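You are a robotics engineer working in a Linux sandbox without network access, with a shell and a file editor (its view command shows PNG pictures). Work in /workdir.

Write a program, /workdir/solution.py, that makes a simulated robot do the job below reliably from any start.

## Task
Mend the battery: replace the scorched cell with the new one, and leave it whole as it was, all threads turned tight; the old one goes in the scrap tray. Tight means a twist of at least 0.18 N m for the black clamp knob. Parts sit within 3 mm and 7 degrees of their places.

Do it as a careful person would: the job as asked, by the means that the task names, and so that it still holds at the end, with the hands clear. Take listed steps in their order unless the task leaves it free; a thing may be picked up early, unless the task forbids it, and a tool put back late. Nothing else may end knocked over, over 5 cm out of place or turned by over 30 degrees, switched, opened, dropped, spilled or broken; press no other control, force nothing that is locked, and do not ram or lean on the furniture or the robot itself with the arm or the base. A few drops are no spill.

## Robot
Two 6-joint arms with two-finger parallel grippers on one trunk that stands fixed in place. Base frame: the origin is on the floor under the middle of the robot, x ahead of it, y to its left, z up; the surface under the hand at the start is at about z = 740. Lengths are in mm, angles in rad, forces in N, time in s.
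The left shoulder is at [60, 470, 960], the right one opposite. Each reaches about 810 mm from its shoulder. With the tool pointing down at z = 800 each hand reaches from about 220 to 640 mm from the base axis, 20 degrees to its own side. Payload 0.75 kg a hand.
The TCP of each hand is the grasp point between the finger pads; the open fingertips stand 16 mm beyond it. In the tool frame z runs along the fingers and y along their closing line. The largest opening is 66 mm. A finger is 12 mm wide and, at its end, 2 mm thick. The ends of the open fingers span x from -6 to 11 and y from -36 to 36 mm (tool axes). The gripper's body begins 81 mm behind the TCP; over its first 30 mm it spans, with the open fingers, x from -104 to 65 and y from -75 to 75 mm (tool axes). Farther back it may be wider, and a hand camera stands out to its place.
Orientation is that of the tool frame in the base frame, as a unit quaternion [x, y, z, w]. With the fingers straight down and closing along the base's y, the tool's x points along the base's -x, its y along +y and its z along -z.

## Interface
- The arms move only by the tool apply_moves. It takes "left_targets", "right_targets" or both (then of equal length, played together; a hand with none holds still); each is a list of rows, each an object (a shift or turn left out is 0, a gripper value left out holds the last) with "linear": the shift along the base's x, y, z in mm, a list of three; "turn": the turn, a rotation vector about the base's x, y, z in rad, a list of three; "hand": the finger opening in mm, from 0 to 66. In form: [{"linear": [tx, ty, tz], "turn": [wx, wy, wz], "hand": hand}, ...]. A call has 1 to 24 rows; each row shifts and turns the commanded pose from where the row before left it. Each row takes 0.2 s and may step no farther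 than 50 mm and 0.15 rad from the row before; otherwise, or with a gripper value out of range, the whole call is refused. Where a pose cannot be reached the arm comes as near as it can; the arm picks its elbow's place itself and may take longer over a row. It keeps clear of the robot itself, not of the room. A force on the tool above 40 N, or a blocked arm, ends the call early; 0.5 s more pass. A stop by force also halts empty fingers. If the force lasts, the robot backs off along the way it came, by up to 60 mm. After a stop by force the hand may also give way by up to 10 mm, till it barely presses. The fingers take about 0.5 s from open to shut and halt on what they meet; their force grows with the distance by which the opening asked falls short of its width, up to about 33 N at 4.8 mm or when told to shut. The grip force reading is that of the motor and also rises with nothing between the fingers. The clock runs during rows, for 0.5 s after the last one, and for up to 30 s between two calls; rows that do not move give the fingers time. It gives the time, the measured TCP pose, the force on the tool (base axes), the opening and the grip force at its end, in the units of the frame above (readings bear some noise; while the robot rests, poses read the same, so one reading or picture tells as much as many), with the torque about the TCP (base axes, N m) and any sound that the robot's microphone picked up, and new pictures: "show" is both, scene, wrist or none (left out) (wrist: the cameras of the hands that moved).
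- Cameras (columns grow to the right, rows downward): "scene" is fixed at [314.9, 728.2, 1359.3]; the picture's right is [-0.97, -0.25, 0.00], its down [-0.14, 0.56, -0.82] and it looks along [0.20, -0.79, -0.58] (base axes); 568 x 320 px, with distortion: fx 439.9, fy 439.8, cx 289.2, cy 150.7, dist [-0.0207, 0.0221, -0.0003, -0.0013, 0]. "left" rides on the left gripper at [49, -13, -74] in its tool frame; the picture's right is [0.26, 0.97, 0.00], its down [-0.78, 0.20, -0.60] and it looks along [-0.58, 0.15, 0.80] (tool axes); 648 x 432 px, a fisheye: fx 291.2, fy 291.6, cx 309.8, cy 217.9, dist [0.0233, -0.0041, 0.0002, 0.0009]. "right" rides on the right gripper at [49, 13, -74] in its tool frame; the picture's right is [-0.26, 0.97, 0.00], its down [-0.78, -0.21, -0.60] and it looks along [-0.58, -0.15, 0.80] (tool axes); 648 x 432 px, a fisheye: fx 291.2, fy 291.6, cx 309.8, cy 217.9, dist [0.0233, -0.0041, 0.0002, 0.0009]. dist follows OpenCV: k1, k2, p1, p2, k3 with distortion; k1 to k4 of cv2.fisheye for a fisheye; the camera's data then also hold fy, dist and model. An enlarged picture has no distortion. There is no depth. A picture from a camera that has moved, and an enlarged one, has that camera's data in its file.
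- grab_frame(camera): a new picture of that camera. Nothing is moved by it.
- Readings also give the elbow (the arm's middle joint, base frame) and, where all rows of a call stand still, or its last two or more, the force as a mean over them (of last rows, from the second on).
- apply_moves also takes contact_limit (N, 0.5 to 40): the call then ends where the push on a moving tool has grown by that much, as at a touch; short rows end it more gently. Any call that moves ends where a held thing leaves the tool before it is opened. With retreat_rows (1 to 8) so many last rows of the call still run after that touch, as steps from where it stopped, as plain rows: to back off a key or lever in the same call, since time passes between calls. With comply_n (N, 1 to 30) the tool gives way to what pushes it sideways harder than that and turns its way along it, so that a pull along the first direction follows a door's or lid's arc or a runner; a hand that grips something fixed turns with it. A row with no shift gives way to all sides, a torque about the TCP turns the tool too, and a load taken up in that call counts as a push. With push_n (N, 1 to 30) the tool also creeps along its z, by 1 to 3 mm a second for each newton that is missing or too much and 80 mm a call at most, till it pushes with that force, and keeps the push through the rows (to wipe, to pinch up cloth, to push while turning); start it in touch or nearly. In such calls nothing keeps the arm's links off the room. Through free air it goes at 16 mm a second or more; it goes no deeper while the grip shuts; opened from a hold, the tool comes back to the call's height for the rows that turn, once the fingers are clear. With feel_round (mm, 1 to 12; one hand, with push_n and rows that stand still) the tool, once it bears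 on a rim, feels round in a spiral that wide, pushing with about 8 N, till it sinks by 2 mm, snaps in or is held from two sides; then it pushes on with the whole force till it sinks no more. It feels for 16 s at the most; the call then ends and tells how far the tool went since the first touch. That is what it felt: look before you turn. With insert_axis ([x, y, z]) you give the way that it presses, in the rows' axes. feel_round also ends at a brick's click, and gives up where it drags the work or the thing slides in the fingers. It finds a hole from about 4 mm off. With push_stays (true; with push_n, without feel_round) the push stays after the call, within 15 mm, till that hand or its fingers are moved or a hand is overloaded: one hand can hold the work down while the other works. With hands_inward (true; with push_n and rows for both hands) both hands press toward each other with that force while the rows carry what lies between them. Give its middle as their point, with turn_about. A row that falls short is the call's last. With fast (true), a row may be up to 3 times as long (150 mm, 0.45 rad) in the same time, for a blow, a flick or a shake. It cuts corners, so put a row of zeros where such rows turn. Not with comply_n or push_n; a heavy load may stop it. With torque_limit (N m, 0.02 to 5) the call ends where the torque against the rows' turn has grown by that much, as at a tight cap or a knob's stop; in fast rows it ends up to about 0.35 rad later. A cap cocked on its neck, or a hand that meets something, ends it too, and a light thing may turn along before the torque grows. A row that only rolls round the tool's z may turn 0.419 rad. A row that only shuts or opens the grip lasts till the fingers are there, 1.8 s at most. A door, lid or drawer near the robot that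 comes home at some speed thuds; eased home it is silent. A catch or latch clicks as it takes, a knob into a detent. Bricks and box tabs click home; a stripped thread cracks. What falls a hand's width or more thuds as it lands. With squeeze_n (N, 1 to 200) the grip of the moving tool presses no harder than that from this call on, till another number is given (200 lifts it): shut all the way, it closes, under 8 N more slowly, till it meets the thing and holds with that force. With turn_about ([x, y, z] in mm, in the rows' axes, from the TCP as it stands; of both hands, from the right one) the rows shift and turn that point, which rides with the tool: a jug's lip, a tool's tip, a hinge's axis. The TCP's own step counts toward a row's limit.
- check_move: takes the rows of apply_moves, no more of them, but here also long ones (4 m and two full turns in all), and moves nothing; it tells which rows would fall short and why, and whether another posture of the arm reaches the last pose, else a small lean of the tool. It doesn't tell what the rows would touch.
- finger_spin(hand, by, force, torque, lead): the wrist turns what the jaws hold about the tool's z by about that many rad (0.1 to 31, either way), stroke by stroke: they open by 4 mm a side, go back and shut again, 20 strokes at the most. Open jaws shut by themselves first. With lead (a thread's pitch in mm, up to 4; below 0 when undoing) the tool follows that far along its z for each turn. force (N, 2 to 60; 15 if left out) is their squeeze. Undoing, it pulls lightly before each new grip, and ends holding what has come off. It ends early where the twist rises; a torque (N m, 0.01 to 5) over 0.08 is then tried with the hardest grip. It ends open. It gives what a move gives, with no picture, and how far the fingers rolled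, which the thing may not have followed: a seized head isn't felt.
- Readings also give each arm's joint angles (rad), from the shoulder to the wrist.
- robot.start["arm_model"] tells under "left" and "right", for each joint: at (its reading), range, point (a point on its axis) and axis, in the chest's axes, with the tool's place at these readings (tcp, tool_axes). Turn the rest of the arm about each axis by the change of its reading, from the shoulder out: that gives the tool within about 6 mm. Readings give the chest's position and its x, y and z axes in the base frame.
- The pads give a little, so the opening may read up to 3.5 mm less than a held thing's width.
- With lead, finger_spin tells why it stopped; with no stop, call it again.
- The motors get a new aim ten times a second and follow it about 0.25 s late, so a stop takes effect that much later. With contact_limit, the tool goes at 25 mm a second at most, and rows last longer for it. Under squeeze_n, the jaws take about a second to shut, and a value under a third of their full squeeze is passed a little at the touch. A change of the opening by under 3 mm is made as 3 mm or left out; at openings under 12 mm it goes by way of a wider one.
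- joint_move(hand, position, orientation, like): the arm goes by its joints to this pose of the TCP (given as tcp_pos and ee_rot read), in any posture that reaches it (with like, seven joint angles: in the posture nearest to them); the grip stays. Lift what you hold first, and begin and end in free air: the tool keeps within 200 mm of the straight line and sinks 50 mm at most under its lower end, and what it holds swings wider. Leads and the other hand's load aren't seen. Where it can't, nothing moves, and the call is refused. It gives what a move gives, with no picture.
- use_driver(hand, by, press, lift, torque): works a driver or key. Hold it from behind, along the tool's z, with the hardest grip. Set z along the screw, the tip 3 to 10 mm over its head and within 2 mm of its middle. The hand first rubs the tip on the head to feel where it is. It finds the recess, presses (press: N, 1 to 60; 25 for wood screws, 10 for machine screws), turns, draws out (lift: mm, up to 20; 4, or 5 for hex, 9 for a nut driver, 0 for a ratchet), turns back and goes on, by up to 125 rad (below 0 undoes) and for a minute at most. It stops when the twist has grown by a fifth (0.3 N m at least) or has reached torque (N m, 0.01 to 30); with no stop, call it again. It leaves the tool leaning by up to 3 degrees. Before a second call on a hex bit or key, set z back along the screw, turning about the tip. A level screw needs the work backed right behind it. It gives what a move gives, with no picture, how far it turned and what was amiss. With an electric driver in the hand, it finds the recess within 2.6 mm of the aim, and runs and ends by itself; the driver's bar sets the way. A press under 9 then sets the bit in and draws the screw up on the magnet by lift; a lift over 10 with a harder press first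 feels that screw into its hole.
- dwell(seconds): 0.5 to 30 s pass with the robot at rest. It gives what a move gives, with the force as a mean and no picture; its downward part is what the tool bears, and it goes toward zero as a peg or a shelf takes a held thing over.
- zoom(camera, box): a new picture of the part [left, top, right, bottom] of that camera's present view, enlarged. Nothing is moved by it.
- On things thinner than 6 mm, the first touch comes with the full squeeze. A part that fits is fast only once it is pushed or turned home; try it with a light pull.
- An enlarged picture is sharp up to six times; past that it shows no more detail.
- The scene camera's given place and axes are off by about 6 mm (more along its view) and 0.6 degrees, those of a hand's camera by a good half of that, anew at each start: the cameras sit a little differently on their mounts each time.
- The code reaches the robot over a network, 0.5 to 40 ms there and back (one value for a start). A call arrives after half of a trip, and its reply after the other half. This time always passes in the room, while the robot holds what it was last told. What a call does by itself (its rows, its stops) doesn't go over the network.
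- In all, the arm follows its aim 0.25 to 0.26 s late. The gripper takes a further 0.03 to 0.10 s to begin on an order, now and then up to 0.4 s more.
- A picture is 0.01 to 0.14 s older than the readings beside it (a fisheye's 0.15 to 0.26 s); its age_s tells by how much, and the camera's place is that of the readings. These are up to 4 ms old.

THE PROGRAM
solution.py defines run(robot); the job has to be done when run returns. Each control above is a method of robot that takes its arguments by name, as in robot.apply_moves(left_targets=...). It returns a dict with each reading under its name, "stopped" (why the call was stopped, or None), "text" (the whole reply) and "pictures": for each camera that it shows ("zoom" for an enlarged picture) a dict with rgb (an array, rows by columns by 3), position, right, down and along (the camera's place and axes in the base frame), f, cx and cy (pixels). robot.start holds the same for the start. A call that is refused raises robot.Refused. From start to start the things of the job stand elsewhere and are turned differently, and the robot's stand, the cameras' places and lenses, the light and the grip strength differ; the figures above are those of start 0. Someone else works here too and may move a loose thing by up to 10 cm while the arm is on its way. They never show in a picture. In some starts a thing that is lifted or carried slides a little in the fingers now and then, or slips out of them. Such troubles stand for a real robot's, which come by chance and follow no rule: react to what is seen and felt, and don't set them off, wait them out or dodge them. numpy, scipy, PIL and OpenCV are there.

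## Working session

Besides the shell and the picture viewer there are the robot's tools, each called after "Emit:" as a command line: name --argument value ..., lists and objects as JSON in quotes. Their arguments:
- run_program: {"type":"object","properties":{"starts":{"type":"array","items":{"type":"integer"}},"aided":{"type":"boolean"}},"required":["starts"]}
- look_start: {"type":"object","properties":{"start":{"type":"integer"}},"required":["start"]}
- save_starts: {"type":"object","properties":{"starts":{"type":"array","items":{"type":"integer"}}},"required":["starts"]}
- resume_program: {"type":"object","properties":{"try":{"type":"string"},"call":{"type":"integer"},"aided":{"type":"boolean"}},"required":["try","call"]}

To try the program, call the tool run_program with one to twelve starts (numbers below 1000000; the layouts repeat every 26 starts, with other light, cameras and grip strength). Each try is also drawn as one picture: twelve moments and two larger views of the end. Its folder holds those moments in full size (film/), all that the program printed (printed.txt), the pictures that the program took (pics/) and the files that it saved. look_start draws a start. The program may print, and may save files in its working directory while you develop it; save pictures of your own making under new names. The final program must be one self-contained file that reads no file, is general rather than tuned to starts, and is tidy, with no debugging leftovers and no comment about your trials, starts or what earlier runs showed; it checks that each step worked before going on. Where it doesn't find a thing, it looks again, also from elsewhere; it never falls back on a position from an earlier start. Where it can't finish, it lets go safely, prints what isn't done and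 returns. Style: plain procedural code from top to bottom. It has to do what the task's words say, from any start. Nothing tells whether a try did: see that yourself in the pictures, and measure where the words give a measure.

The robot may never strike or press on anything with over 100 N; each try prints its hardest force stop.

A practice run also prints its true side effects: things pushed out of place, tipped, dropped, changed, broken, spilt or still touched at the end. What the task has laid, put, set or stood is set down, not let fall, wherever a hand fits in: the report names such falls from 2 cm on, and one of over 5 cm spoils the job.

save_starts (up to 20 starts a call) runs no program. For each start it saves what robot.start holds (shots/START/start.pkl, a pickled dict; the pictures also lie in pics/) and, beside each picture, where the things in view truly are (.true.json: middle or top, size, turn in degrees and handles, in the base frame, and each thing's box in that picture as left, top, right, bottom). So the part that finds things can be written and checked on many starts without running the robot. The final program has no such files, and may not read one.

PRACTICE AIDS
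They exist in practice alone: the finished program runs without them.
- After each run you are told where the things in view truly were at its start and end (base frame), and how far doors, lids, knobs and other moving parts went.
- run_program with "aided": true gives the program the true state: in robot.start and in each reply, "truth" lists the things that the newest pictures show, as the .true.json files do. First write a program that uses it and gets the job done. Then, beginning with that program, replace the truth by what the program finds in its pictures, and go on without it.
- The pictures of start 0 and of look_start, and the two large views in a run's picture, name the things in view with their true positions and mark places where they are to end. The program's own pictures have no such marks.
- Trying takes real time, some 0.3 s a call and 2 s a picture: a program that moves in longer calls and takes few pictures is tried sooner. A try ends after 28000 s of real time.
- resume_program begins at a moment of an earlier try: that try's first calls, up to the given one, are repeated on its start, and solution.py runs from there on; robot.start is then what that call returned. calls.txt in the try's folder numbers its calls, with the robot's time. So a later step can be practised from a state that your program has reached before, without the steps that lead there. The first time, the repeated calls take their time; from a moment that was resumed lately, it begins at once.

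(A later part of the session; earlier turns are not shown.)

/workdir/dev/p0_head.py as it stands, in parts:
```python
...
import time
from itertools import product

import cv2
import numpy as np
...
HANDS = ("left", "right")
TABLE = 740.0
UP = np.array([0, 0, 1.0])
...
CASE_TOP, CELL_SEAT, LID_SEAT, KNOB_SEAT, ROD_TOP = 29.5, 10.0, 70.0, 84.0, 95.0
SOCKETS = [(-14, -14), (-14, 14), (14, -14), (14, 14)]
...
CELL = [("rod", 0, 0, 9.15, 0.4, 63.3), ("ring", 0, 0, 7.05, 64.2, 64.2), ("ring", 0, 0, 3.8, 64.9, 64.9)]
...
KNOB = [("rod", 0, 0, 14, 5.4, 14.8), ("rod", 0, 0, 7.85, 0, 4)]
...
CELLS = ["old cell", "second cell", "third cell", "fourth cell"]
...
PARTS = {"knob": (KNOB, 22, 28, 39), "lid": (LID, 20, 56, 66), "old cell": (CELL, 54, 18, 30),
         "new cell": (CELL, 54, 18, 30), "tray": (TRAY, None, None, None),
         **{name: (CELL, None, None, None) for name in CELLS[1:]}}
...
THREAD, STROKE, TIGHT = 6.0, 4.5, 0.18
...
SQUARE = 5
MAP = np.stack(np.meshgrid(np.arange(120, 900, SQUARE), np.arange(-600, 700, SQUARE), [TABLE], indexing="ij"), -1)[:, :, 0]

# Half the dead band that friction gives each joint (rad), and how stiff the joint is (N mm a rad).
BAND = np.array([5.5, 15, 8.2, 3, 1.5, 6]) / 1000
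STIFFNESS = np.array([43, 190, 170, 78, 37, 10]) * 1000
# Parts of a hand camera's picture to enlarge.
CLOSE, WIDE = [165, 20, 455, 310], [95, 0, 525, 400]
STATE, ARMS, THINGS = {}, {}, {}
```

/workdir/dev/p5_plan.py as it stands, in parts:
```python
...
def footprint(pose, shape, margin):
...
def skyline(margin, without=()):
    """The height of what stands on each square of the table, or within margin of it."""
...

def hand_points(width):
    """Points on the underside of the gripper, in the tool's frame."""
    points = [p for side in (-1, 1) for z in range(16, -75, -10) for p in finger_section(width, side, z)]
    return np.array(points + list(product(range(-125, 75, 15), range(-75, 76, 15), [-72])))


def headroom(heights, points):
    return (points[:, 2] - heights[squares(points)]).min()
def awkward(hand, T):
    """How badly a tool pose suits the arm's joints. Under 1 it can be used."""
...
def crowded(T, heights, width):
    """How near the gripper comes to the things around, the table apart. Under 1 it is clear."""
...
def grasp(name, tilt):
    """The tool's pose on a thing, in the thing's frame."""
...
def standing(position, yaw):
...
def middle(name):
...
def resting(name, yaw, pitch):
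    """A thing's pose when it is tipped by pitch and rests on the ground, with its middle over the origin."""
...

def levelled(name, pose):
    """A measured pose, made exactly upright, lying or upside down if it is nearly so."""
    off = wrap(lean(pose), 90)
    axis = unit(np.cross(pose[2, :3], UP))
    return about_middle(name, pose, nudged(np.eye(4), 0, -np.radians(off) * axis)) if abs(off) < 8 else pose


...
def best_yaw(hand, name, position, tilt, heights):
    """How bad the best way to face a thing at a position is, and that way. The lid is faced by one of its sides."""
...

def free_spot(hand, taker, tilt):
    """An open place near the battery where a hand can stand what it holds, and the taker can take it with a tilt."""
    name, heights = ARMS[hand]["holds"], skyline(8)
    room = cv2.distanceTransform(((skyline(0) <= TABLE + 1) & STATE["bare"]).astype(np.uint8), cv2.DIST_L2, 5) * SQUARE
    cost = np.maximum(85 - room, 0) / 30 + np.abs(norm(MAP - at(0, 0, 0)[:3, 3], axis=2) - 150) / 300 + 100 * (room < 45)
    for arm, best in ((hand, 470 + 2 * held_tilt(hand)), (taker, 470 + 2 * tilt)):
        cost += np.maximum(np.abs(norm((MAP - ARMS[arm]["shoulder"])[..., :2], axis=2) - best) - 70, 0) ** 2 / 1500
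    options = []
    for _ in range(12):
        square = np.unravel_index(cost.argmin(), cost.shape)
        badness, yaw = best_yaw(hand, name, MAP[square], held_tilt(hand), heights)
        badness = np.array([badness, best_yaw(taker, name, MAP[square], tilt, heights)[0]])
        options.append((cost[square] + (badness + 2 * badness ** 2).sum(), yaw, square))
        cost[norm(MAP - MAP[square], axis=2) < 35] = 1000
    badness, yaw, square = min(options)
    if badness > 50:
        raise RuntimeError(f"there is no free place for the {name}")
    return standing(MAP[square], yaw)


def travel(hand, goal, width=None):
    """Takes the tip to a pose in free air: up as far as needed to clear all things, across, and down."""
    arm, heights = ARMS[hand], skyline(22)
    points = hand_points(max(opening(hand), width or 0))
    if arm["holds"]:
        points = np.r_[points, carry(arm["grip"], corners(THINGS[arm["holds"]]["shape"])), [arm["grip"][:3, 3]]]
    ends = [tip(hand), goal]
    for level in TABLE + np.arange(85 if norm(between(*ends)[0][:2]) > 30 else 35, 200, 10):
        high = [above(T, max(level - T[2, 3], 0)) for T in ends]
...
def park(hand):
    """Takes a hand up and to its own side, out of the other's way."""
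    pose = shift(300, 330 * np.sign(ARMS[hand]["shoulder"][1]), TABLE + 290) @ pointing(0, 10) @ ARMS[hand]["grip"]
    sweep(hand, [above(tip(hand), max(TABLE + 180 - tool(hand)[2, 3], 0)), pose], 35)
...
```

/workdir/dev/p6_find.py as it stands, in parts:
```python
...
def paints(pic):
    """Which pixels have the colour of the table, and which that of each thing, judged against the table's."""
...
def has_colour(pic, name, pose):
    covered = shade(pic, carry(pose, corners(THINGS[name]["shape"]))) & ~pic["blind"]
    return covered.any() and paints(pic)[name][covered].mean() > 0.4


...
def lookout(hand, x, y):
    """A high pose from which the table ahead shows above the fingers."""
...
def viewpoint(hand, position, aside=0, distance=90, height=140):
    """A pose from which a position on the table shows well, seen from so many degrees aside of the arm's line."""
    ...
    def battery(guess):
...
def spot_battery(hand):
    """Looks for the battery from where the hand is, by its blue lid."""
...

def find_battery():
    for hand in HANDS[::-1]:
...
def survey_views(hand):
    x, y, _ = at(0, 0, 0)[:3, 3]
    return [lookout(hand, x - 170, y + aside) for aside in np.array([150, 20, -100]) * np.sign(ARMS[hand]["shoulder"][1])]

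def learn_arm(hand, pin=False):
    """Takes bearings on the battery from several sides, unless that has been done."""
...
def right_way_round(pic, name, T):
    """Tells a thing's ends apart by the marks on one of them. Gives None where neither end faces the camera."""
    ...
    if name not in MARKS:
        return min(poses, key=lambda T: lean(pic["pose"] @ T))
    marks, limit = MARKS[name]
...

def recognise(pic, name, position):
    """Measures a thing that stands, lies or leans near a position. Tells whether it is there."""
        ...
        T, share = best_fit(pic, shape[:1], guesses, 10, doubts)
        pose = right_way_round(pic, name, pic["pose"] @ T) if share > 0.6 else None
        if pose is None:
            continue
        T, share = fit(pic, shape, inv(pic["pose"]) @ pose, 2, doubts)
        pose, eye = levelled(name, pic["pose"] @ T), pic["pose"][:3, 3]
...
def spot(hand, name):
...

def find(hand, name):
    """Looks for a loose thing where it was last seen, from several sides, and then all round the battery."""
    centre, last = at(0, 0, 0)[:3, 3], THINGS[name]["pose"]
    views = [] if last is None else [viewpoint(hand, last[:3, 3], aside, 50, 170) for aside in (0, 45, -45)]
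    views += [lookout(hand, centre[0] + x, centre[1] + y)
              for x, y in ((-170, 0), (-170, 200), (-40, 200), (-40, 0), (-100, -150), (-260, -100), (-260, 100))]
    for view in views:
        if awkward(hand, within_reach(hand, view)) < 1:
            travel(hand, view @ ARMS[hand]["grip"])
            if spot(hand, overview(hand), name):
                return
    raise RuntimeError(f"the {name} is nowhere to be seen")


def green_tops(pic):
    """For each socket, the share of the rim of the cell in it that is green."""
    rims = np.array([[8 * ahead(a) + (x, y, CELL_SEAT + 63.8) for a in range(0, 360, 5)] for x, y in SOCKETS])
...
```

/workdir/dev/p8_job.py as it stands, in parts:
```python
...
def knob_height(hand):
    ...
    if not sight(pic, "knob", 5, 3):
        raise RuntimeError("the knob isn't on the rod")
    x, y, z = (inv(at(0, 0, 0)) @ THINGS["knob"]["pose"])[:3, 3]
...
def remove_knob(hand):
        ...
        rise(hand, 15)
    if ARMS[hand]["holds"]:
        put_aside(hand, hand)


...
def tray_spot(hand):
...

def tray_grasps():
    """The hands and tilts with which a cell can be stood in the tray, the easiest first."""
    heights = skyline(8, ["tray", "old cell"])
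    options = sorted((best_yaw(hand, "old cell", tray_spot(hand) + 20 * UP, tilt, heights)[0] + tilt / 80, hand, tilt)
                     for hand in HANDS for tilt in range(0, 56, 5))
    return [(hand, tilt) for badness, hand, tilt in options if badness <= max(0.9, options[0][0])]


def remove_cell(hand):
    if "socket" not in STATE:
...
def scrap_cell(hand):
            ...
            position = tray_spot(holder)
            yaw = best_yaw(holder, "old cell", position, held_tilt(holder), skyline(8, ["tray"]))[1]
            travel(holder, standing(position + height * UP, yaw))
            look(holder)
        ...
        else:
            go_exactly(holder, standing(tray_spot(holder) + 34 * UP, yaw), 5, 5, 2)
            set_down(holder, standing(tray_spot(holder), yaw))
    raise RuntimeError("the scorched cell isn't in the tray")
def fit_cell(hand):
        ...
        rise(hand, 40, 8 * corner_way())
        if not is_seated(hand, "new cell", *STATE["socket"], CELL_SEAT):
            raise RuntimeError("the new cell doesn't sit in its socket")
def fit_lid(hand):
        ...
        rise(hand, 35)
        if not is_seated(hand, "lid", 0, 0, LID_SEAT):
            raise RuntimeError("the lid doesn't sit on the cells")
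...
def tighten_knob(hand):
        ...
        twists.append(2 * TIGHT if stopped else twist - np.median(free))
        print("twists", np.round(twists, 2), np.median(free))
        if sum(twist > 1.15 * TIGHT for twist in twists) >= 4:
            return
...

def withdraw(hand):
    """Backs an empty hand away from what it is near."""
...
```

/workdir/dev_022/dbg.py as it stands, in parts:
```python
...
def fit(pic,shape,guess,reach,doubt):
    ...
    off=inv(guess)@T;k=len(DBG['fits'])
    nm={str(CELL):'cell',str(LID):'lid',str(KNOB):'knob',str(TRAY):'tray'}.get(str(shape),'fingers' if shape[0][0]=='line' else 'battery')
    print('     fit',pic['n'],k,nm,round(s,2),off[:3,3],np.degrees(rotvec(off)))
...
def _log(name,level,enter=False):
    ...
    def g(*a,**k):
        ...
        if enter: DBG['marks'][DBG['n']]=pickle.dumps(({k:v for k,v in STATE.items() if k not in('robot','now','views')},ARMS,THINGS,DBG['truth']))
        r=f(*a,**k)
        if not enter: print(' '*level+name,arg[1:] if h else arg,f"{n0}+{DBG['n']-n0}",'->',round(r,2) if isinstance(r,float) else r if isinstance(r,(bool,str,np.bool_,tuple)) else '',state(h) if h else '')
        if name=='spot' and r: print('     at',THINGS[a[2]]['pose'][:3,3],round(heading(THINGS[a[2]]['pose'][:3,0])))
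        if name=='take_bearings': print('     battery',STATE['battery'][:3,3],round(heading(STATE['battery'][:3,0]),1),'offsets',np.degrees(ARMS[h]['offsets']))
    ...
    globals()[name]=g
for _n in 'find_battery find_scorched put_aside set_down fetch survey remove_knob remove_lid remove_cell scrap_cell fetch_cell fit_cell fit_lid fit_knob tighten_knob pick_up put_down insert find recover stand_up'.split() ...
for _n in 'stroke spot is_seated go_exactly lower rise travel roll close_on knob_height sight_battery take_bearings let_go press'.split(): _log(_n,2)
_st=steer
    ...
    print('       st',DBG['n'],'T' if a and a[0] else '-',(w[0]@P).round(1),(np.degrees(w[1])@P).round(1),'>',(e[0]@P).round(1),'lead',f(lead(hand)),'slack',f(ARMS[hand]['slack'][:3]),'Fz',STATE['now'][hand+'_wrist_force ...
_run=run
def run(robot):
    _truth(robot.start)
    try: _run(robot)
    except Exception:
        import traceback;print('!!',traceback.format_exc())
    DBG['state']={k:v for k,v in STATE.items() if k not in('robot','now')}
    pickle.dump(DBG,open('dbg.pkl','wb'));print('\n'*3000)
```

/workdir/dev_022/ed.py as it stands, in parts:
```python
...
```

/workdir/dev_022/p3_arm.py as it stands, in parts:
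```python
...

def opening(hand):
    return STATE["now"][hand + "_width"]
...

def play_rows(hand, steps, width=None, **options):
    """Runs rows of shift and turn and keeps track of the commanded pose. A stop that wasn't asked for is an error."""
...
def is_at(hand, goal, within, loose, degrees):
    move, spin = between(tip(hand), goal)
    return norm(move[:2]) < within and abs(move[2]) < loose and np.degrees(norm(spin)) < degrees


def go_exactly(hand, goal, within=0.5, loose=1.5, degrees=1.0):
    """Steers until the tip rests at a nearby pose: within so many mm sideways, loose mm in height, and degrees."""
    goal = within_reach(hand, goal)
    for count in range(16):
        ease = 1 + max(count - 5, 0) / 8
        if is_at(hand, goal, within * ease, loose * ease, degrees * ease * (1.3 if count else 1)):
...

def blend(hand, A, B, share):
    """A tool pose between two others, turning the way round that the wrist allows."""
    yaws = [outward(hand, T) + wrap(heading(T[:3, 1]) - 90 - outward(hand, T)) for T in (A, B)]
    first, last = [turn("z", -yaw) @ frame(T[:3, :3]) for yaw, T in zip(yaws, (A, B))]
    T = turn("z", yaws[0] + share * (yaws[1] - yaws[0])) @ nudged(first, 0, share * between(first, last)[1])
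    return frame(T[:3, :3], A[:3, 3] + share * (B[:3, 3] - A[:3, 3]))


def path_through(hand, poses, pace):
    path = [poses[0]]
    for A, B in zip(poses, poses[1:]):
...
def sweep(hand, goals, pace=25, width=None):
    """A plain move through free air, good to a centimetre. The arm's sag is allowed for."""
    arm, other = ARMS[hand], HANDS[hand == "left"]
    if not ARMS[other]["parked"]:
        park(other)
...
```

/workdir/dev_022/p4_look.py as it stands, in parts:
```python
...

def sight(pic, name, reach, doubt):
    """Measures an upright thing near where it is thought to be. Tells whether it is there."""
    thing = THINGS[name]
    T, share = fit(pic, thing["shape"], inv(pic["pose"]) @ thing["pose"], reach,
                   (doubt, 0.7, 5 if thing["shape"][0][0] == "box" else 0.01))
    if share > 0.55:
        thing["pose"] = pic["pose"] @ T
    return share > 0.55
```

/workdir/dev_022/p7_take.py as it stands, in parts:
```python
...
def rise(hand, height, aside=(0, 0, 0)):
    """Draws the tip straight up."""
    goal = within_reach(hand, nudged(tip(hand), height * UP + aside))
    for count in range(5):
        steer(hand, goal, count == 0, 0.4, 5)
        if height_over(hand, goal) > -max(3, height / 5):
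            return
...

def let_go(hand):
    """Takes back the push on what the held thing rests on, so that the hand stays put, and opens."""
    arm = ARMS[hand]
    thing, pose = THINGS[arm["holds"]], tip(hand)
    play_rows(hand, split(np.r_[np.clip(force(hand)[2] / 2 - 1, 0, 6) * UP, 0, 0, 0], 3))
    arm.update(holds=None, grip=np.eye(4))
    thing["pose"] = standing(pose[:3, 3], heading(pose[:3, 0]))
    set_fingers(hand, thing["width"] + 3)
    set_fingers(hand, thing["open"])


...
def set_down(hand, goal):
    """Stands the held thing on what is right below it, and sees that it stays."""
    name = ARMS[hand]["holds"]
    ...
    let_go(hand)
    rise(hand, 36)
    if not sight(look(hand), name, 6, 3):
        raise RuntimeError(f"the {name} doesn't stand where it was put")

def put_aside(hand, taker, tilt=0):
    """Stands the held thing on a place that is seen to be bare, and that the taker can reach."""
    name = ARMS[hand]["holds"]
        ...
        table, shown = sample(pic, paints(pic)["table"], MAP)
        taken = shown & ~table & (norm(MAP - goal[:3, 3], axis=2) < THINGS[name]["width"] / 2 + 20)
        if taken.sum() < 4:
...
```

```bash
cd /workdir/dev && python3 - <<'E'
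from ed import *
# ---- arm
setdef('press','')
sub('p0','''# Half the dead band that friction gives each joint (rad), and how stiff the joint is (N mm a rad).''','''# Half the dead band that friction gives each joint (rad).''')
sub('p0','''STIFFNESS = np.array([43, 190, 170, 78, 37, 10]) * 1000\n''','')
setdef('play_rows','''
def check_grip(hand):
    """If the fingers have lost what they held, notes that it is somewhere below them."""
    name = ARMS[hand]["holds"]
    if name and opening(hand) < THINGS[name]["width"] - 6:
        THINGS[name]["pose"] = shift(*tip(hand)[:2, 3], TABLE)
        ARMS[hand].update(holds=None, grip=np.eye(4))
        raise RuntimeError(f"the {name} has slipped out of the fingers")


def play_rows(hand, steps, width=None, **options):
    """Runs rows of shift and turn and keeps track of the commanded pose. A stop that wasn't asked for is an error."""
    arm, steps = ARMS[hand], np.array(steps, float)
    steps[:, :3] = np.diff(steps[:, :3].cumsum(0).round(1), axis=0, prepend=0)
    for first in range(0, len(steps), 24):
        part, before = steps[first:first + 24], lead(hand)
        rows = [{"linear": step[:3].round(1).tolist(), "turn": step[3:].tolist()} for step in part]
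        if width is not None:
            rows[0]["hand"] = float(width)
        stopped = act("apply_moves", **{hand + "_targets": rows}, **options)["stopped"]
        if stopped:
            arm.update(command=read_pose(hand), sure=False, slack=np.zeros(6))
            check_grip(hand)
            if "torque_limit" in options:
                return stopped
            raise RuntimeError(f"the {hand} arm was stopped: {stopped}")
        for step in part:
            arm["command"] = nudged(arm["command"], step[:3], step[3:])
        follow_slack(hand, part[-6:], lead(hand) - before)
        check_grip(hand)
    return None
''')
sub('p3','''        move, spin = between(tip(hand), goal)
        far =''','''        move, spin = between(tip(hand), goal)
        if force(hand)[2] > 9 and move[2] < 0:
            if norm(move) < 4:
                return
            raise RuntimeError(f"the {hand} hand meets something")
        far =''')
sub('p3','''    """Steers until the tip rests at a nearby pose: within so many mm sideways, loose mm in height, and degrees."""''','''    """Steers until the tip rests at a nearby pose: within so many mm sideways, loose mm in height, and degrees.

    It doesn't push on against what it comes down on.
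    """''')
setdef('blend','''
def blend(hand, A, B, share):
    """A tool pose between two others. It turns the way round that the wrist allows, and doesn't lean back meanwhile."""
    yaws = [outward(hand, T) + wrap(heading(T[:3, 1]) - 90 - outward(hand, T)) for T in (A, B)]
    first, last = [turn("z", -yaw) @ frame(T[:3, :3]) for yaw, T in zip(yaws, (A, B))]
    T = nudged(first, 0, share * between(first, last)[1])
    back = np.degrees(np.arcsin(min(T[0, 2], 0))) * min(np.ptp(yaws) / 90, 1) * np.sin(np.pi * share)
    T = turn("z", yaws[0] + share * (yaws[1] - yaws[0])) @ turn("y", back) @ T
    return frame(T[:3, :3], A[:3, 3] + share * (B[:3, 3] - A[:3, 3]))
''')
# ---- look
setdef('sight','')
sub('p6','''def recognise(''','''def sight(pic, name, reach, doubt):
    """Measures a thing near where it is thought to be. Tells whether it is there, and the same way round."""
    thing = THINGS[name]
    T, share = fit(pic, thing["shape"], inv(pic["pose"]) @ thing["pose"], reach,
                   (doubt, 0.7 if lean(thing["pose"]) < 1 else 4, 5 if name == "lid" else 0.01))
    if share < 0.6 or not has_colour(pic, name, pic["pose"] @ T):
        return False
    marked = right_way_round(pic, name, T)
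    if marked is not None and marked[:3, 2] @ T[:3, 2] < 0:
        return False
    thing["pose"] = levelled(name, pic["pose"] @ T)
    return True


def recognise(''')
sub('p6','''        return min(poses, key=lambda T: lean(pic["pose"] @ T))''','''        return poses[int(lean(pic["pose"] @ T) > 120)]''')
sub('p6','''        pose = right_way_round(pic, name, pic["pose"] @ T) if share > 0.6 else None
        if pose is None:
            continue
        T, share = fit(pic, shape, inv(pic["pose"]) @ pose, 2, doubts)''','''        T = right_way_round(pic, name, T) if share > 0.6 else None
        if T is None:
            continue
        T, share = fit(pic, shape, T, 2, doubts)''')
sub('p6','[covered].mean() > 0.4','[covered].mean() > (0.22 if name == "old cell" else 0.42)')
setdef('find','''
def find(hand, name):
    """Looks for a loose thing where it was last seen, from several sides, and then all round the battery."""
    centre, last = at(0, 0, 0)[:3, 3], THINGS[name]["pose"]
    for h in (hand, other_hand(hand)):
        views = [] if last is None else [viewpoint(h, last[:3, 3], aside, 70, 165) for aside in (0, 50, -50, 95, -95)]
        views += [lookout(h, centre[0] + x, centre[1] + y * side_of(h))
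                  for x, y in ((-170, 0), (-170, 200), (-40, 200), (-40, 0), (-100, -150), (-260, -100), (-260, 100))]
        learn_arm(h)
        for view in views:
            if awkward(h, within_reach(h, view)) < 1:
                travel(h, view @ ARMS[h]["grip"], None if ARMS[h]["holds"] else 66)
                if spot(h, name):
                    return
    raise RuntimeError(f"the {name} is nowhere to be seen")
''')
sub('p3','''def opening(hand):''','''def other_hand(hand):
    return HANDS[hand == "left"]


def side_of(hand):
    return 1 if hand == "left" else -1


def opening(hand):''')
sub('p3','HANDS[hand == "left"]\n    if not','other_hand(hand)\n    if not')
sub('p5','330 * np.sign(ARMS[hand]["shoulder"][1])','330 * side_of(hand)')
sub('p6','''y + aside) for aside in np.array([150, 20, -100]) * np.sign(ARMS[hand]["shoulder"][1])]''','''y + aside * side_of(hand)) for aside in (150, 20, -100)]''')
setdef('find_battery','''
def find_battery(first):
    for hand in (other_hand(first), first):
        calibrate(hand)
        park(hand)
    for x, y in ((320, 150), (320, 0), (220, 150), (400, 120), (300, 420)):
        for hand in (first, other_hand(first)):
            sweep(hand, [lookout(hand, x, y * side_of(hand))], 35)
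            calibrate(hand)
            if spot_battery(hand):
                return
    raise RuntimeError("the battery is nowhere to be seen")
''')
# ---- plan
setdef('hand_points','''
def hand_points(width):
    """Points on the fingers and on the gripper's underside, front and back, in the tool's frame."""
    points = [p for side in (-1, 1) for z in range(16, -75, -10) for p in finger_section(width, side, z)]
    points += product(range(-125, 75, 15), range(-75, 76, 15), [-72])
    return np.array(points + list(product((-115, 75), range(-75, 76, 15), range(-90, -190, -20))))
''')
setdef('held_tilt','''
def pinch(name, tilt):
    """The tool's pose on a fallen thing, in the thing's frame: the fingertips hold it by its middle."""
    z, top = middle(name)[2], THINGS[name]["shape"][0][5]
    z = max(z, 9.5) if abs(wrap(tilt)) < 90 else min(z, top - 9)
    return shift(0, 0, z) @ pointing(0, tilt) @ shift(-3.4, 0, -11)


def righting_pinch(name, pose):
    """The pinch with which a fallen thing can be put down a quarter turn nearer to upright."""
    return pinch(name, (57 if "cell" in name else 50) - 180 * (lean(pose) > 135))


def held_tilt(hand):
    x, _, z = inv(ARMS[hand]["grip"])[:3, 2]
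    return heading((-z, x))
''')
setdef('best_yaw','''
def effort(hand, name, T, heights):
    """How hard it is to bring the tool to a pose on a thing. Under 1 it is easy."""
    clearance = carry(T, [(x, y, z) for x, z in ((-104, -81), (65, -74)) for y in (-75, 75)])[:, 2].min() - TABLE
    if clearance < 5 or abs(T[2, 1]) > (0.5 if name == "lid" else 0.2):
        return 99.0
    return norm([awkward(hand, above(T, 30)), crowded(T, heights, THINGS[name]["open"]), 2 * T[2, 1],
                 max(14 - clearance, 0) / 5])


def easiest(hand, name, pose, hold, heights):
    """Spins a thing's pose about its axis to where a hold on it is easiest. Gives the effort and that pose."""
    spins = range(0, 360, 90) if name == "lid" else heading(pose[2]) + np.arange(0, 360, 15)
    poses = [pose @ turn("z", spin) for spin in spins]
    return min(((effort(hand, name, T @ hold, heights), T) for T in poses), key=itemgetter(0))


def plan_grasp(name, suits, usual, limit):
    """The hand, the spun pose and the hold with which to take a loose thing.

    An upright thing is taken with one of the hands and tilts that suit what comes next, a fallen one so that it can be
    righted. Where that takes more effort than the limit, any hold will do that can bring it to a better place.
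    """
    pose, heights = THINGS[name]["pose"], skyline(8, [name])
    pitch = 90 * round(lean(pose) / 90)
    if pitch:
        wanted = [(0.3 * (hand != usual), hand, righting_pinch(name, pose)) for hand in HANDS]
        others = [(tilt, pinch(name, way * pitch + tilt)) for way in (1, -1) for tilt in range(-20, 41, 10)]
    else:
        wanted = [(0, hand, grasp(name, tilt)) for hand, tilt in suits]
        others = [(tilt, grasp(name, tilt)) for tilt in range(0, 56, 5)]
    others = [(abs(tilt) / 60 + 0.3 * (hand != usual), hand, hold) for tilt, hold in others for hand in HANDS]
    for ways in (wanted, others):
        options = [(*easiest(hand, name, pose, hold, heights), extra, hand, hold) for extra, hand, hold in ways]
        cost, spun, _, hand, hold = min(options, key=lambda option: option[0] + option[2])
        if cost < limit:
            break
    if cost > 5:
        raise RuntimeError(f"the {name} is out of reach")
    return hand, spun, hold
''')
setdef('free_spot','''
def free_spot(hand, taker, tilt):
    """An open place near the battery where a hand can put what it holds, as upright as its hold allows.

    There the taker can take it with a tilt or, if it isn't upright yet, the same hand can right it further.
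    """
    name, heights, hold = ARMS[hand]["holds"], skyline(8), inv(ARMS[hand]["grip"])
    pitch = next(pitch for pitch in (0, 90, -90, 180) if -46 < wrap(held_tilt(hand) - pitch) < 64)
    next_hold = grasp(name, tilt)
    if pitch:
        taker, tilt, next_hold = hand, 0, righting_pinch(name, turn("y", pitch))
    room = cv2.distanceTransform(((skyline(0) <= TABLE + 1) & STATE["bare"]).astype(np.uint8), cv2.DIST_L2, 5) * SQUARE
    cost = np.maximum(85 - room, 0) / 30 + np.abs(norm(MAP - at(0, 0, 0)[:3, 3], axis=2) - 150) / 300 + 100 * (room < 45)
    for arm, best in ((hand, 470 + 2 * held_tilt(hand) * (not pitch)), (taker, 470 + 2 * tilt)):
        cost += np.maximum(np.abs(norm((MAP - ARMS[arm]["shoulder"])[..., :2], axis=2) - best) - 70, 0) ** 2 / 1500
    options = []
    for _ in range(16):
        square = np.unravel_index(cost.argmin(), cost.shape)
        for yaw in outward(hand, frame(p=MAP[square])) + np.arange(-120, 121, 30):
            pose = nudged(resting(name, yaw, pitch), MAP[square])
            efforts = np.array([effort(hand, name, pose @ hold, heights), easiest(taker, name, pose, next_hold, heights)[0]])
            options.append((cost[square] + (efforts + 2 * efforts ** 2).sum(), pose))
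        cost[norm(MAP - MAP[square], axis=2) < 35] = 1000
    total, pose = min(options, key=itemgetter(0))
    if total > 50:
        raise RuntimeError(f"there is no free place for the {name}")
    return pose
''')
sub('p0','from itertools import product\n','from itertools import product\nfrom operator import itemgetter\n')
# ---- take
sub('p7','''    goal = within_reach(hand, nudged(tip(hand), height * UP + aside))
    for count in range(5):
        steer(hand, goal, count == 0, 0.4, 5)
        if height_over(hand, goal) > -max(3, height / 5):''','''    move = height * UP + aside
    goal = within_reach(hand, nudged(tip(hand), move))
    for count in range(5):
        steer(hand, goal, count == 0, 0.4, 5)
        if height_over(hand, goal) > -max(3, move[2] / 5):''')
sub('p7','"""Draws the tip straight up."""','"""Draws the tip up in a straight line."""')
setdef('let_go','''
def let_go(hand):
    """Takes back the push on what the held thing rests on, so that the hand stays put, and opens."""
    name, pose = ARMS[hand]["holds"], tip(hand)
    play_rows(hand, split(np.r_[np.clip(force(hand)[2] / 2 - 1, 0, 6) * UP, 0, 0, 0], 3))
    ARMS[hand].update(holds=None, grip=np.eye(4))
    THINGS[name]["pose"] = levelled(name, pose, 45)
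    set_fingers(hand, THINGS[name]["width"] + 3)
    set_fingers(hand, THINGS[name]["open"])
''')
sub('p5','def levelled(name, pose):','def levelled(name, pose, within=8):')
sub('p5','if it is nearly so."""','if it is so within some degrees."""')
sub('p5','if abs(off) < 8 else','if abs(off) <= within else')
setdef('pick_up','''
def wedge_in(hand, goal):
    """Feels the fingers down round a round thing that lies on its side. Where one is blocked, it rolls the thing clear."""
    for aside in (0, 9, -9):
        go_exactly(hand, above(goal @ shift(0, aside, 0), 28), 1, 3)
        if lower(hand, goal @ shift(0, aside, 0), deepest=1.5) < 4:
            return
        rise(hand, 30 - height_over(hand, goal))
    raise RuntimeError(f"there is no room for the {hand} hand's fingers")


def pick_up(hand, name, pose, hold):
    """Takes a loose thing, with an eye on it all the way. Tells whether it was there."""
    thing = THINGS[name]
    thing["pose"] = pose
    hemmed_in = name != "lid" and abs(lean(pose) - 90) < 45 and crowded(pose @ hold, skyline(8, [name]), thing["open"]) > 1
    travel(hand, pose @ hold @ shift(0, 0, -60), thing["open"])
    for back, reach, doubt in ((36, 25, 10), (12, 6, 3), (0, 5, 2)):
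        if not sight(look(hand), name, reach, doubt):
            rise(hand, 30)
            return False
        if hemmed_in and back < 30:
            wedge_in(hand, thing["pose"] @ hold)
            break
        go_exactly(hand, thing["pose"] @ hold @ shift(0, 0, -back), 0.8 + back / 20, 1 + back / 6)
    take(hand, name, thing["pose"])
    rise(hand, 28 if tip(hand)[2, 3] > TABLE + CELL[0][5] else 15)
    look(hand)
    return True
''')
sub('p7','''    rise(hand, 36)
    if not sight(look(hand), name, 6, 3):''','''    rise(hand, 0, -36 * tool(hand)[:3, 2])
    if not sight(look(hand), name, 8, 3):''')
sub('p7','"""Stands the held thing on what is right below it, and sees that it stays."""','"""Sets the held thing on what is right below it, and sees that it stays."""')
sub('p7',"doesn't stand where it was put","doesn't stay as it was put")
sub('p7','"""Stands the held thing on a place','"""Sets the held thing on a place')
sub('p7','''(norm(MAP - goal[:3, 3], axis=2) < THINGS[name]["width"] / 2 + 20)''','''footprint(goal, THINGS[name]["shape"], 18)''')
setdef('fetch','''
def holder_of(name):
    return next((hand for hand in HANDS if ARMS[hand]["holds"] == name), None)


def fetch(name, suits, hand):
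    """Gets a loose thing into one of the hands and tilts that suit what comes next. Gives that hand.

    Where none of them can take it as it is, it is first righted or brought to a better place.
    """
    for count in range(10):
        holder = holder_of(name)
        if holder:
            if any(h == holder and abs(tilt - held_tilt(holder)) < 7 for h, tilt in suits):
                return holder
            put_aside(holder, *suits[0])
        if THINGS[name]["pose"] is None:
            find(hand, name)
        hand, pose, hold = plan_grasp(name, suits, hand, 1 + 0.1 * count)
        learn_arm(hand)
        if not pick_up(hand, name, pose, hold):
            find(hand, name)
    raise RuntimeError(f"the {name} can't be got hold of")
''')
setdef('is_seated','''
def is_seated(hand, name):
    """Whether a thing is seen to sit in its place on the battery; the knob, anywhere on the rod. Notes where it is."""
    place = {"knob": (0, 0, KNOB_SEAT + THREAD / 2), "lid": (0, 0, LID_SEAT)}.get(name) or (*STATE["socket"], CELL_SEAT)
    seat(name, *place)
    if sight(look(hand), name, 8, 4) and sight(sight_battery(hand), name, 5, 2):
        off = (inv(at(*place)) @ THINGS[name]["pose"])[:3, 3]
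        if norm(off / ((5, 5, 12) if name == "knob" else 3)) < 1:
            seat(name, *place)
            return True
    THINGS[name]["seat"] = None
    return False
''')
# ---- job
sub('p8','''        raise RuntimeError("the knob isn't on the rod")''','''        THINGS["knob"]["seat"] = None
        raise RuntimeError("the knob isn't on the rod")''')
setdef('remove_knob','''
def clear_away(hand, name):
    """Sees to it that a thing that has come off stands on the table, clear of the battery."""
    pose = THINGS[name]["pose"]
    if pose is None or lean(pose) > 1 or norm((pose - at(0, 0, 0))[:2, 3]) < 90:
        put_aside(fetch(name, [(hand, 0)], hand), hand)


def lid_level(hand):
    """The height at which the lid is seen, with no correction of the arm."""
    seen = sight(look(hand), "lid", 8, 5)
    level = THINGS["lid"]["pose"][2, 3]
    seat("lid", 0, 0, LID_SEAT)
    return level if seen else np.nan


def lift_knob(hand):
    """Tries the knob with a short lift. If the battery comes along, it is put back."""
    reach_knob(hand, -STROKE / 2)
    close_on(hand, "knob")
    roll(hand, STROKE / 2)
    pose = standing(THINGS["knob"]["pose"][:3, 3], heading(tool(hand)[:3, 1]) - 90)
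    take(hand, "knob", pose)
    before = lid_level(hand)
    rise(hand, 7)
    if lid_level(hand) - before < 2.5:
        sight_battery(hand)
        rise(hand, 15)
    else:
        lower(hand, pose, 20, -2)
        let_go(hand)
        seat("knob", 0, 0, KNOB_SEAT + THREAD)
        roll(hand, -STROKE)


def remove_knob(hand):
    """Unscrews the knob until it has been seen twice at the top of its thread, and has turned often enough."""
    seen_high = 0
    while THINGS["knob"]["seat"]:
        if STATE["strokes"] > 30:
            raise RuntimeError("the knob doesn't come loose")
        stroke(hand, STROKE)
        STATE["strokes"] += 1
        seen_high += knob_height(hand) > THREAD - 0.7 or STATE["strokes"] > 11
        if seen_high > 1 and STATE["strokes"] >= 10:
            lift_knob(hand)
            seen_high = 0
    clear_away(hand, "knob")
''')
sub('p8','''    if ARMS[hand]["holds"]:
        put_aside(hand, hand)
''','''    clear_away(hand, "lid")
''')
setdef('tray_grasps','''
def tray_grasps():
    """The hands and tilts with which a cell can be stood in the tray, the easiest first."""
    heights, options = skyline(8, ["tray", "old cell"]), []
    for hand, tilt in product(HANDS, range(0, 56, 5)):
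        cost, _ = easiest(hand, "old cell", frame(p=tray_spot(hand) + 20 * UP), grasp("old cell", tilt), heights)
        options.append((cost + tilt / 80, hand, tilt))
    return [(hand, tilt) for cost, hand, tilt in sorted(options) if cost <= max(0.9, min(options)[0])]
''')
sub('p8','''            yaw = best_yaw(holder, "old cell", position, held_tilt(holder), skyline(8, ["tray"]))[1]
            travel(holder, standing(position + height * UP, yaw))''','''            _, goal = easiest(holder, "old cell", frame(p=position), inv(ARMS[holder]["grip"]), skyline(8, ["tray"]))
            travel(holder, above(goal, height))''')
sub('p8','''            go_exactly(holder, standing(tray_spot(holder) + 34 * UP, yaw), 5, 5, 2)
            set_down(holder, standing(tray_spot(holder), yaw))''','''            goal[:3, 3] = tray_spot(holder)
            go_exactly(holder, above(goal, 34), 5, 5, 2)
            set_down(holder, goal)''')
sub('p8','is_seated(hand, "new cell", *STATE["socket"], CELL_SEAT)','is_seated(hand, "new cell")')
sub('p8','is_seated(hand, "lid", 0, 0, LID_SEAT)','is_seated(hand, "lid")')
sub('p8','''        print("twists", np.round(twists, 2), np.median(free))\n''','')
setdef('withdraw','''
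def check_scrap(hand):
    """Sees that the scorched cell is still in the tray, and otherwise puts it there again."""
    withdraw(hand)
    find(hand, "tray")
    if not (is_scrapped() and has_colour(look(hand, WIDE), "old cell", THINGS["old cell"]["pose"])):
        find(hand, "old cell")
        scrap_cell(hand)


# ---------------------------------------------------------------- the job, and its mishaps

def withdraw(hand):
    """Takes a hand straight up from what it is near."""
    if not ARMS[hand]["holds"] and opening(hand) < 63:
        set_fingers(hand, min(opening(hand) + 8, 66))
    if tool(hand)[2, 3] < TABLE + 150:
        rise(hand, 40)
''')
setdef('recover','''
def recover(hand, name):
    """Gets the hands clear, and finds the thing in question anew: in its place on the battery, or elsewhere."""
    for h in HANDS:
        withdraw(h)
    if name is None or THINGS[name]["seat"] or THINGS[name]["pose"] is None:
        return
    if norm((THINGS[name]["pose"] - at(0, 0, 0))[:2, 3]) < 40:
        travel(hand, viewpoint(hand, at(0, 0, 0)[:3, 3], 0, 20, 150), 66)
        if is_seated(hand, name):
            return
    find(hand, name)
    if name == "knob" and norm((THINGS[name]["pose"] - at(0, 0, 0))[:2, 3]) < 7:
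        seat(name, 0, 0, KNOB_SEAT + THREAD / 2)


def attempt(step, hand, name=None):
    """Does a step that handles a thing, and takes it up again after a mishap. Tells whether it got done."""
    for count in range(5):
        try:
            if count:
                recover(hand, name)
            step(hand)
            return True
        except (RuntimeError, STATE["robot"].Refused) as mishap:
            print(f"Mishap: {mishap}.")
    return False


def leave(hand):
    """Puts down what a hand still holds, and takes it out of the way."""
    withdraw(hand)
    if ARMS[hand]["holds"]:
        put_aside(hand, hand)
    if not ARMS[hand]["parked"]:
        park(hand)


def set_up(robot):
    STATE.clear()
    STATE.update(robot=robot, now=robot.start, strokes=0, clutter=np.zeros(MAP.shape[:2]),
                 bare=(np.abs(MAP[..., :2] - (400, 100)) < (200, 300)).all(2))
    for hand in HANDS:
        set_up_arm(hand)
    seats = {"lid": (0, 0, LID_SEAT), "knob": (0, 0, KNOB_SEAT)}
    seats.update({name: (x, y, CELL_SEAT) for name, (x, y) in zip(CELLS, SOCKETS)})
    for name, (shape, height, width, gap) in PARTS.items():
        THINGS[name] = {"shape": shape, "grasp": height, "width": width, "open": gap, "pose": None, "seat": seats.get(name)}
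''')
setdef('run','''
def run(robot):
    set_up(robot)
    steps = [(survey, None, "looking the table over"),
             (remove_knob, "knob", "taking the knob off"),
             (remove_lid, "lid", "taking the lid off"),
             (scrap_cell, "old cell", "putting the scorched cell in the scrap tray"),
             (fit_cell, "new cell", "putting the new cell in"),
             (fit_lid, "lid", "putting the lid on"),
             (tighten_knob, "knob", "screwing the knob tight"),
             (check_scrap, None, "making sure that the scorched cell is still in the tray")]
    if attempt(find_battery, "left"):
        hand = min(HANDS, key=lambda h: norm(at(0, 0, 0)[:3, 3] - ARMS[h]["shoulder"]))
        while steps and attempt(steps[0][0], hand, steps[0][1]):
            steps.pop(0)
    undone = [words for _, _, words in steps]
    for hand in sorted(HANDS, key=lambda h: ARMS[h]["parked"]):
        if not attempt(leave, hand):
            undone.append(f"taking the {hand} hand out of the way")
    print(f"Not done: {'; '.join(undone)}." if undone else "The battery is mended.")
''')
s=open('dbg.py').read()
s=s.replace("insert find recover stand_up'","insert find recover lift_knob check_scrap leave wedge_in'").replace("take_bearings let_go press'","take_bearings let_go lid_level spot_tray'")
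s=s.replace("if name=='spot' and r: print('     at',THINGS[a[2]]['pose'][:3,3],round(heading(THINGS[a[2]]['pose'][:3,0])))","if name=='spot' and r: print('     at',THINGS[a[1]]['pose'][:3,3],round(heading(THINGS[a[1]]['pose'][:3,0])),'lean',round(lean(THINGS[a[1]]['pose'])))")
s=s.replace("        r=f(*a,**k)\n","        if name=='pick_up': T=a[2]@a[3];print('   lean',round(lean(a[2])),'at',a[2][:3,3].round(),'tool yaw',round(wrap(heading(T[:3,1])-90-outward(h,T))),'tilt',round(180-lean(T)))\n        r=f(*a,**k)\n")
s=s.replace("nm={str(CELL):'cell',","nm={str(CELL[:1]):'cell0',str(KNOB[:1]):'knob0',str(CELL):'cell',")
s=s.replace("_run=run\n","""_sg=sight
def sight(pic,name,*a):
    r=_sg(pic,name,*a)
    if not r: print('   not sighted',name,pic['n'],round(DBG['fits'][-1]['s'],2))
    return r
_run=run
""")
open('dbg.py','w').write(s)
open('sm','w').write('''#!/bin/bash
for f in /workdir/runs/$1_start*/printed.txt; do echo "== ${f#/workdir/runs/}"; grep -E "${2:-^!!|Error|^Mishap|^Not done|mended|^  File|not sighted}" $f | cut -c1-${W:-150}; grep '^  stroke \\[-0.4' $f | sed 's/.*-> (\\(.\\)[a-z]*, \\([0-9.]*\\)).*/\\1\\2/' | tr '\\n' ' '; echo; done
''')
E
cat > x8.py <<'E'
def run(robot):
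    restore(robot)
    for a in ARMS.values(): a.setdefault('base',np.eye(4));a['lens']=(291.2,[309.8,217.9],np.array([648,432]));a['calibrated']=a['calibrated'] and 0.95;a['sightings']=[(r,inv(a['mount'])@inv(T)) for r,T in a['sightings']]
    THINGS['knob']['shape']=KNOB
    h='left';paints(look(h,WIDE))
    for name in ('lid','knob','new cell'):
        fetch(name,[(h,0)],h)
        sweep(h,[above(tip(h),110),frame(tip(h)[:3,:3],at(-42,5,108)[:3,3])])
        try: set_fingers(h,66);set_fingers(h,0);set_fingers(h,0)
        except RuntimeError as e: print('!!',e)
        recover(h,name)
        print('!!',attempt(lambda h:clear_away(h,name),h,name))
E
grep -n 'sightings' ../dev_018/p6_find.py ../runs/019_start48/*.py | head; cd .. && python3 dev/mk.py x8 019:48 186; ls runs/019_start48
```

```text
../runs/019_start48/solution.py:370:                  "sightings": [], "offsets": np.zeros(6), "error": np.zeros((2, 3)),
../runs/019_start48/solution.py:890:    """Works out from a hand's sightings of the battery how far each joint's reading is off.
../runs/019_start48/solution.py:901:        misses = [np.concatenate(between(bent(hand, reading, guess[:6]), battery(guess) @ T)) for reading, T in arm["sightings"]]
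../runs/019_start48/solution.py:906:    correct(hand, STATE["battery"] @ arm["sightings"][-1][1])
../runs/019_start48/solution.py:922:    ARMS[hand]["sightings"].append((read_pose(hand), inv(ARMS[hand]["mount"] @ T)))
../runs/019_start48/solution.py:958:        if len(ARMS[hand]["sightings"]) < 2 + 2 * pin:
../runs/019_start48/solution.py:962:    if not ARMS[hand]["sightings"]:
1854 lines
calls.txt
dbg.pkl
film
film.png
pics
printed.txt
solution.py
```

```bash
cd /workdir; ls; ls dev; wc -l dev/p*.py; cat dev/x8.py; cat dev/mk.py
```

```text
dev
dev_013
dev_017
dev_018
dev_022
pics
runs
shots
solution.py
start0
tr.py
an12.py
an12b.py
an12c.py
an12d.py
an12e.py
an12f.py
an12g.py
an12h.py
an18.py
an18b.py
base.py
dbg.py
dims.py
ds.py
ed.py
fish.py
head.py
keys.py
lay.py
ld.py
lg
mk.py
mont.py
old_p7_job.txt
p0_head.py
p1_geom.py
p2_fit.py
p3_arm.py
p4_look.py
p5_plan.py
p6_find.py
p7_take.py
p8_job.py
plot.py
sc.py
show.py
sm
t1.py
t2.py
t3.py
t4.py
t5.py
t6.py
t7.py
t8.py
t9.py
vis0.py
x1.py
x2.py
x3.py
x4.py
x5.py
x6.py
x7.py
x8.py
   53 dev/p0_head.py
   64 dev/p1_geom.py
  180 dev/p2_fit.py
  287 dev/p3_arm.py
  120 dev/p4_look.py
  198 dev/p5_plan.py
  337 dev/p6_find.py
  173 dev/p7_take.py
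  350 dev/p8_job.py
   13 dev/plot.py
 1775 total
def run(robot):
    restore(robot)
    for a in ARMS.values(): a.setdefault('base',np.eye(4));a['lens']=(291.2,[309.8,217.9],np.array([648,432]));a['calibrated']=a['calibrated'] and 0.95;a['sightings']=[(r,inv(a['mount'])@inv(T)) for r,T in a['sightings']]
    THINGS['knob']['shape']=KNOB
    h='left';paints(look(h,WIDE))
    for name in ('lid','knob','new cell'):
        fetch(name,[(h,0)],h)
        sweep(h,[above(tip(h),110),frame(tip(h)[:3,:3],at(-42,5,108)[:3,3])])
        try: set_fingers(h,66);set_fingers(h,0);set_fingers(h,0)
        except RuntimeError as e: print('!!',e)
        recover(h,name)
        print('!!',attempt(lambda h:clear_away(h,name),h,name))
"""mk.py x5 [run:start call] : builds solution.py"""
import sys,glob,pickle,base64,zlib
src=''.join(open(f).read() for f in sorted(glob.glob('/workdir/dev/p[0-9]_*.py')))
a=sys.argv[1:]
if a[:1]!=['final']:
    if a and ':' not in a[0]: src+='\n\n'+open(f'/workdir/dev/{a.pop(0)}.py').read()
    if a:
        D=pickle.load(open(f'/workdir/runs/{a[0].replace(":","_start")}/dbg.pkl','rb'))
        if int(a[1]) not in D['marks']: sys.exit(str(list(D['marks'])))
        src+='''
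import base64,zlib,pickle
def restore(robot):
    s,a,t,tr=pickle.loads(zlib.decompress(base64.b64decode(%r)))
    STATE.update(s,robot=robot,now=robot.start);ARMS.update(a);THINGS.update(t);DBG['truth'].update(tr)
'''%base64.b64encode(zlib.compress(D['marks'][int(a[1])]))
    src+=open('/workdir/dev/dbg.py').read()
open('/workdir/solution.py','w').write(src.rstrip('\n')+'\n');compile(src,'s','exec');print(src.count('\n'),'lines')
```

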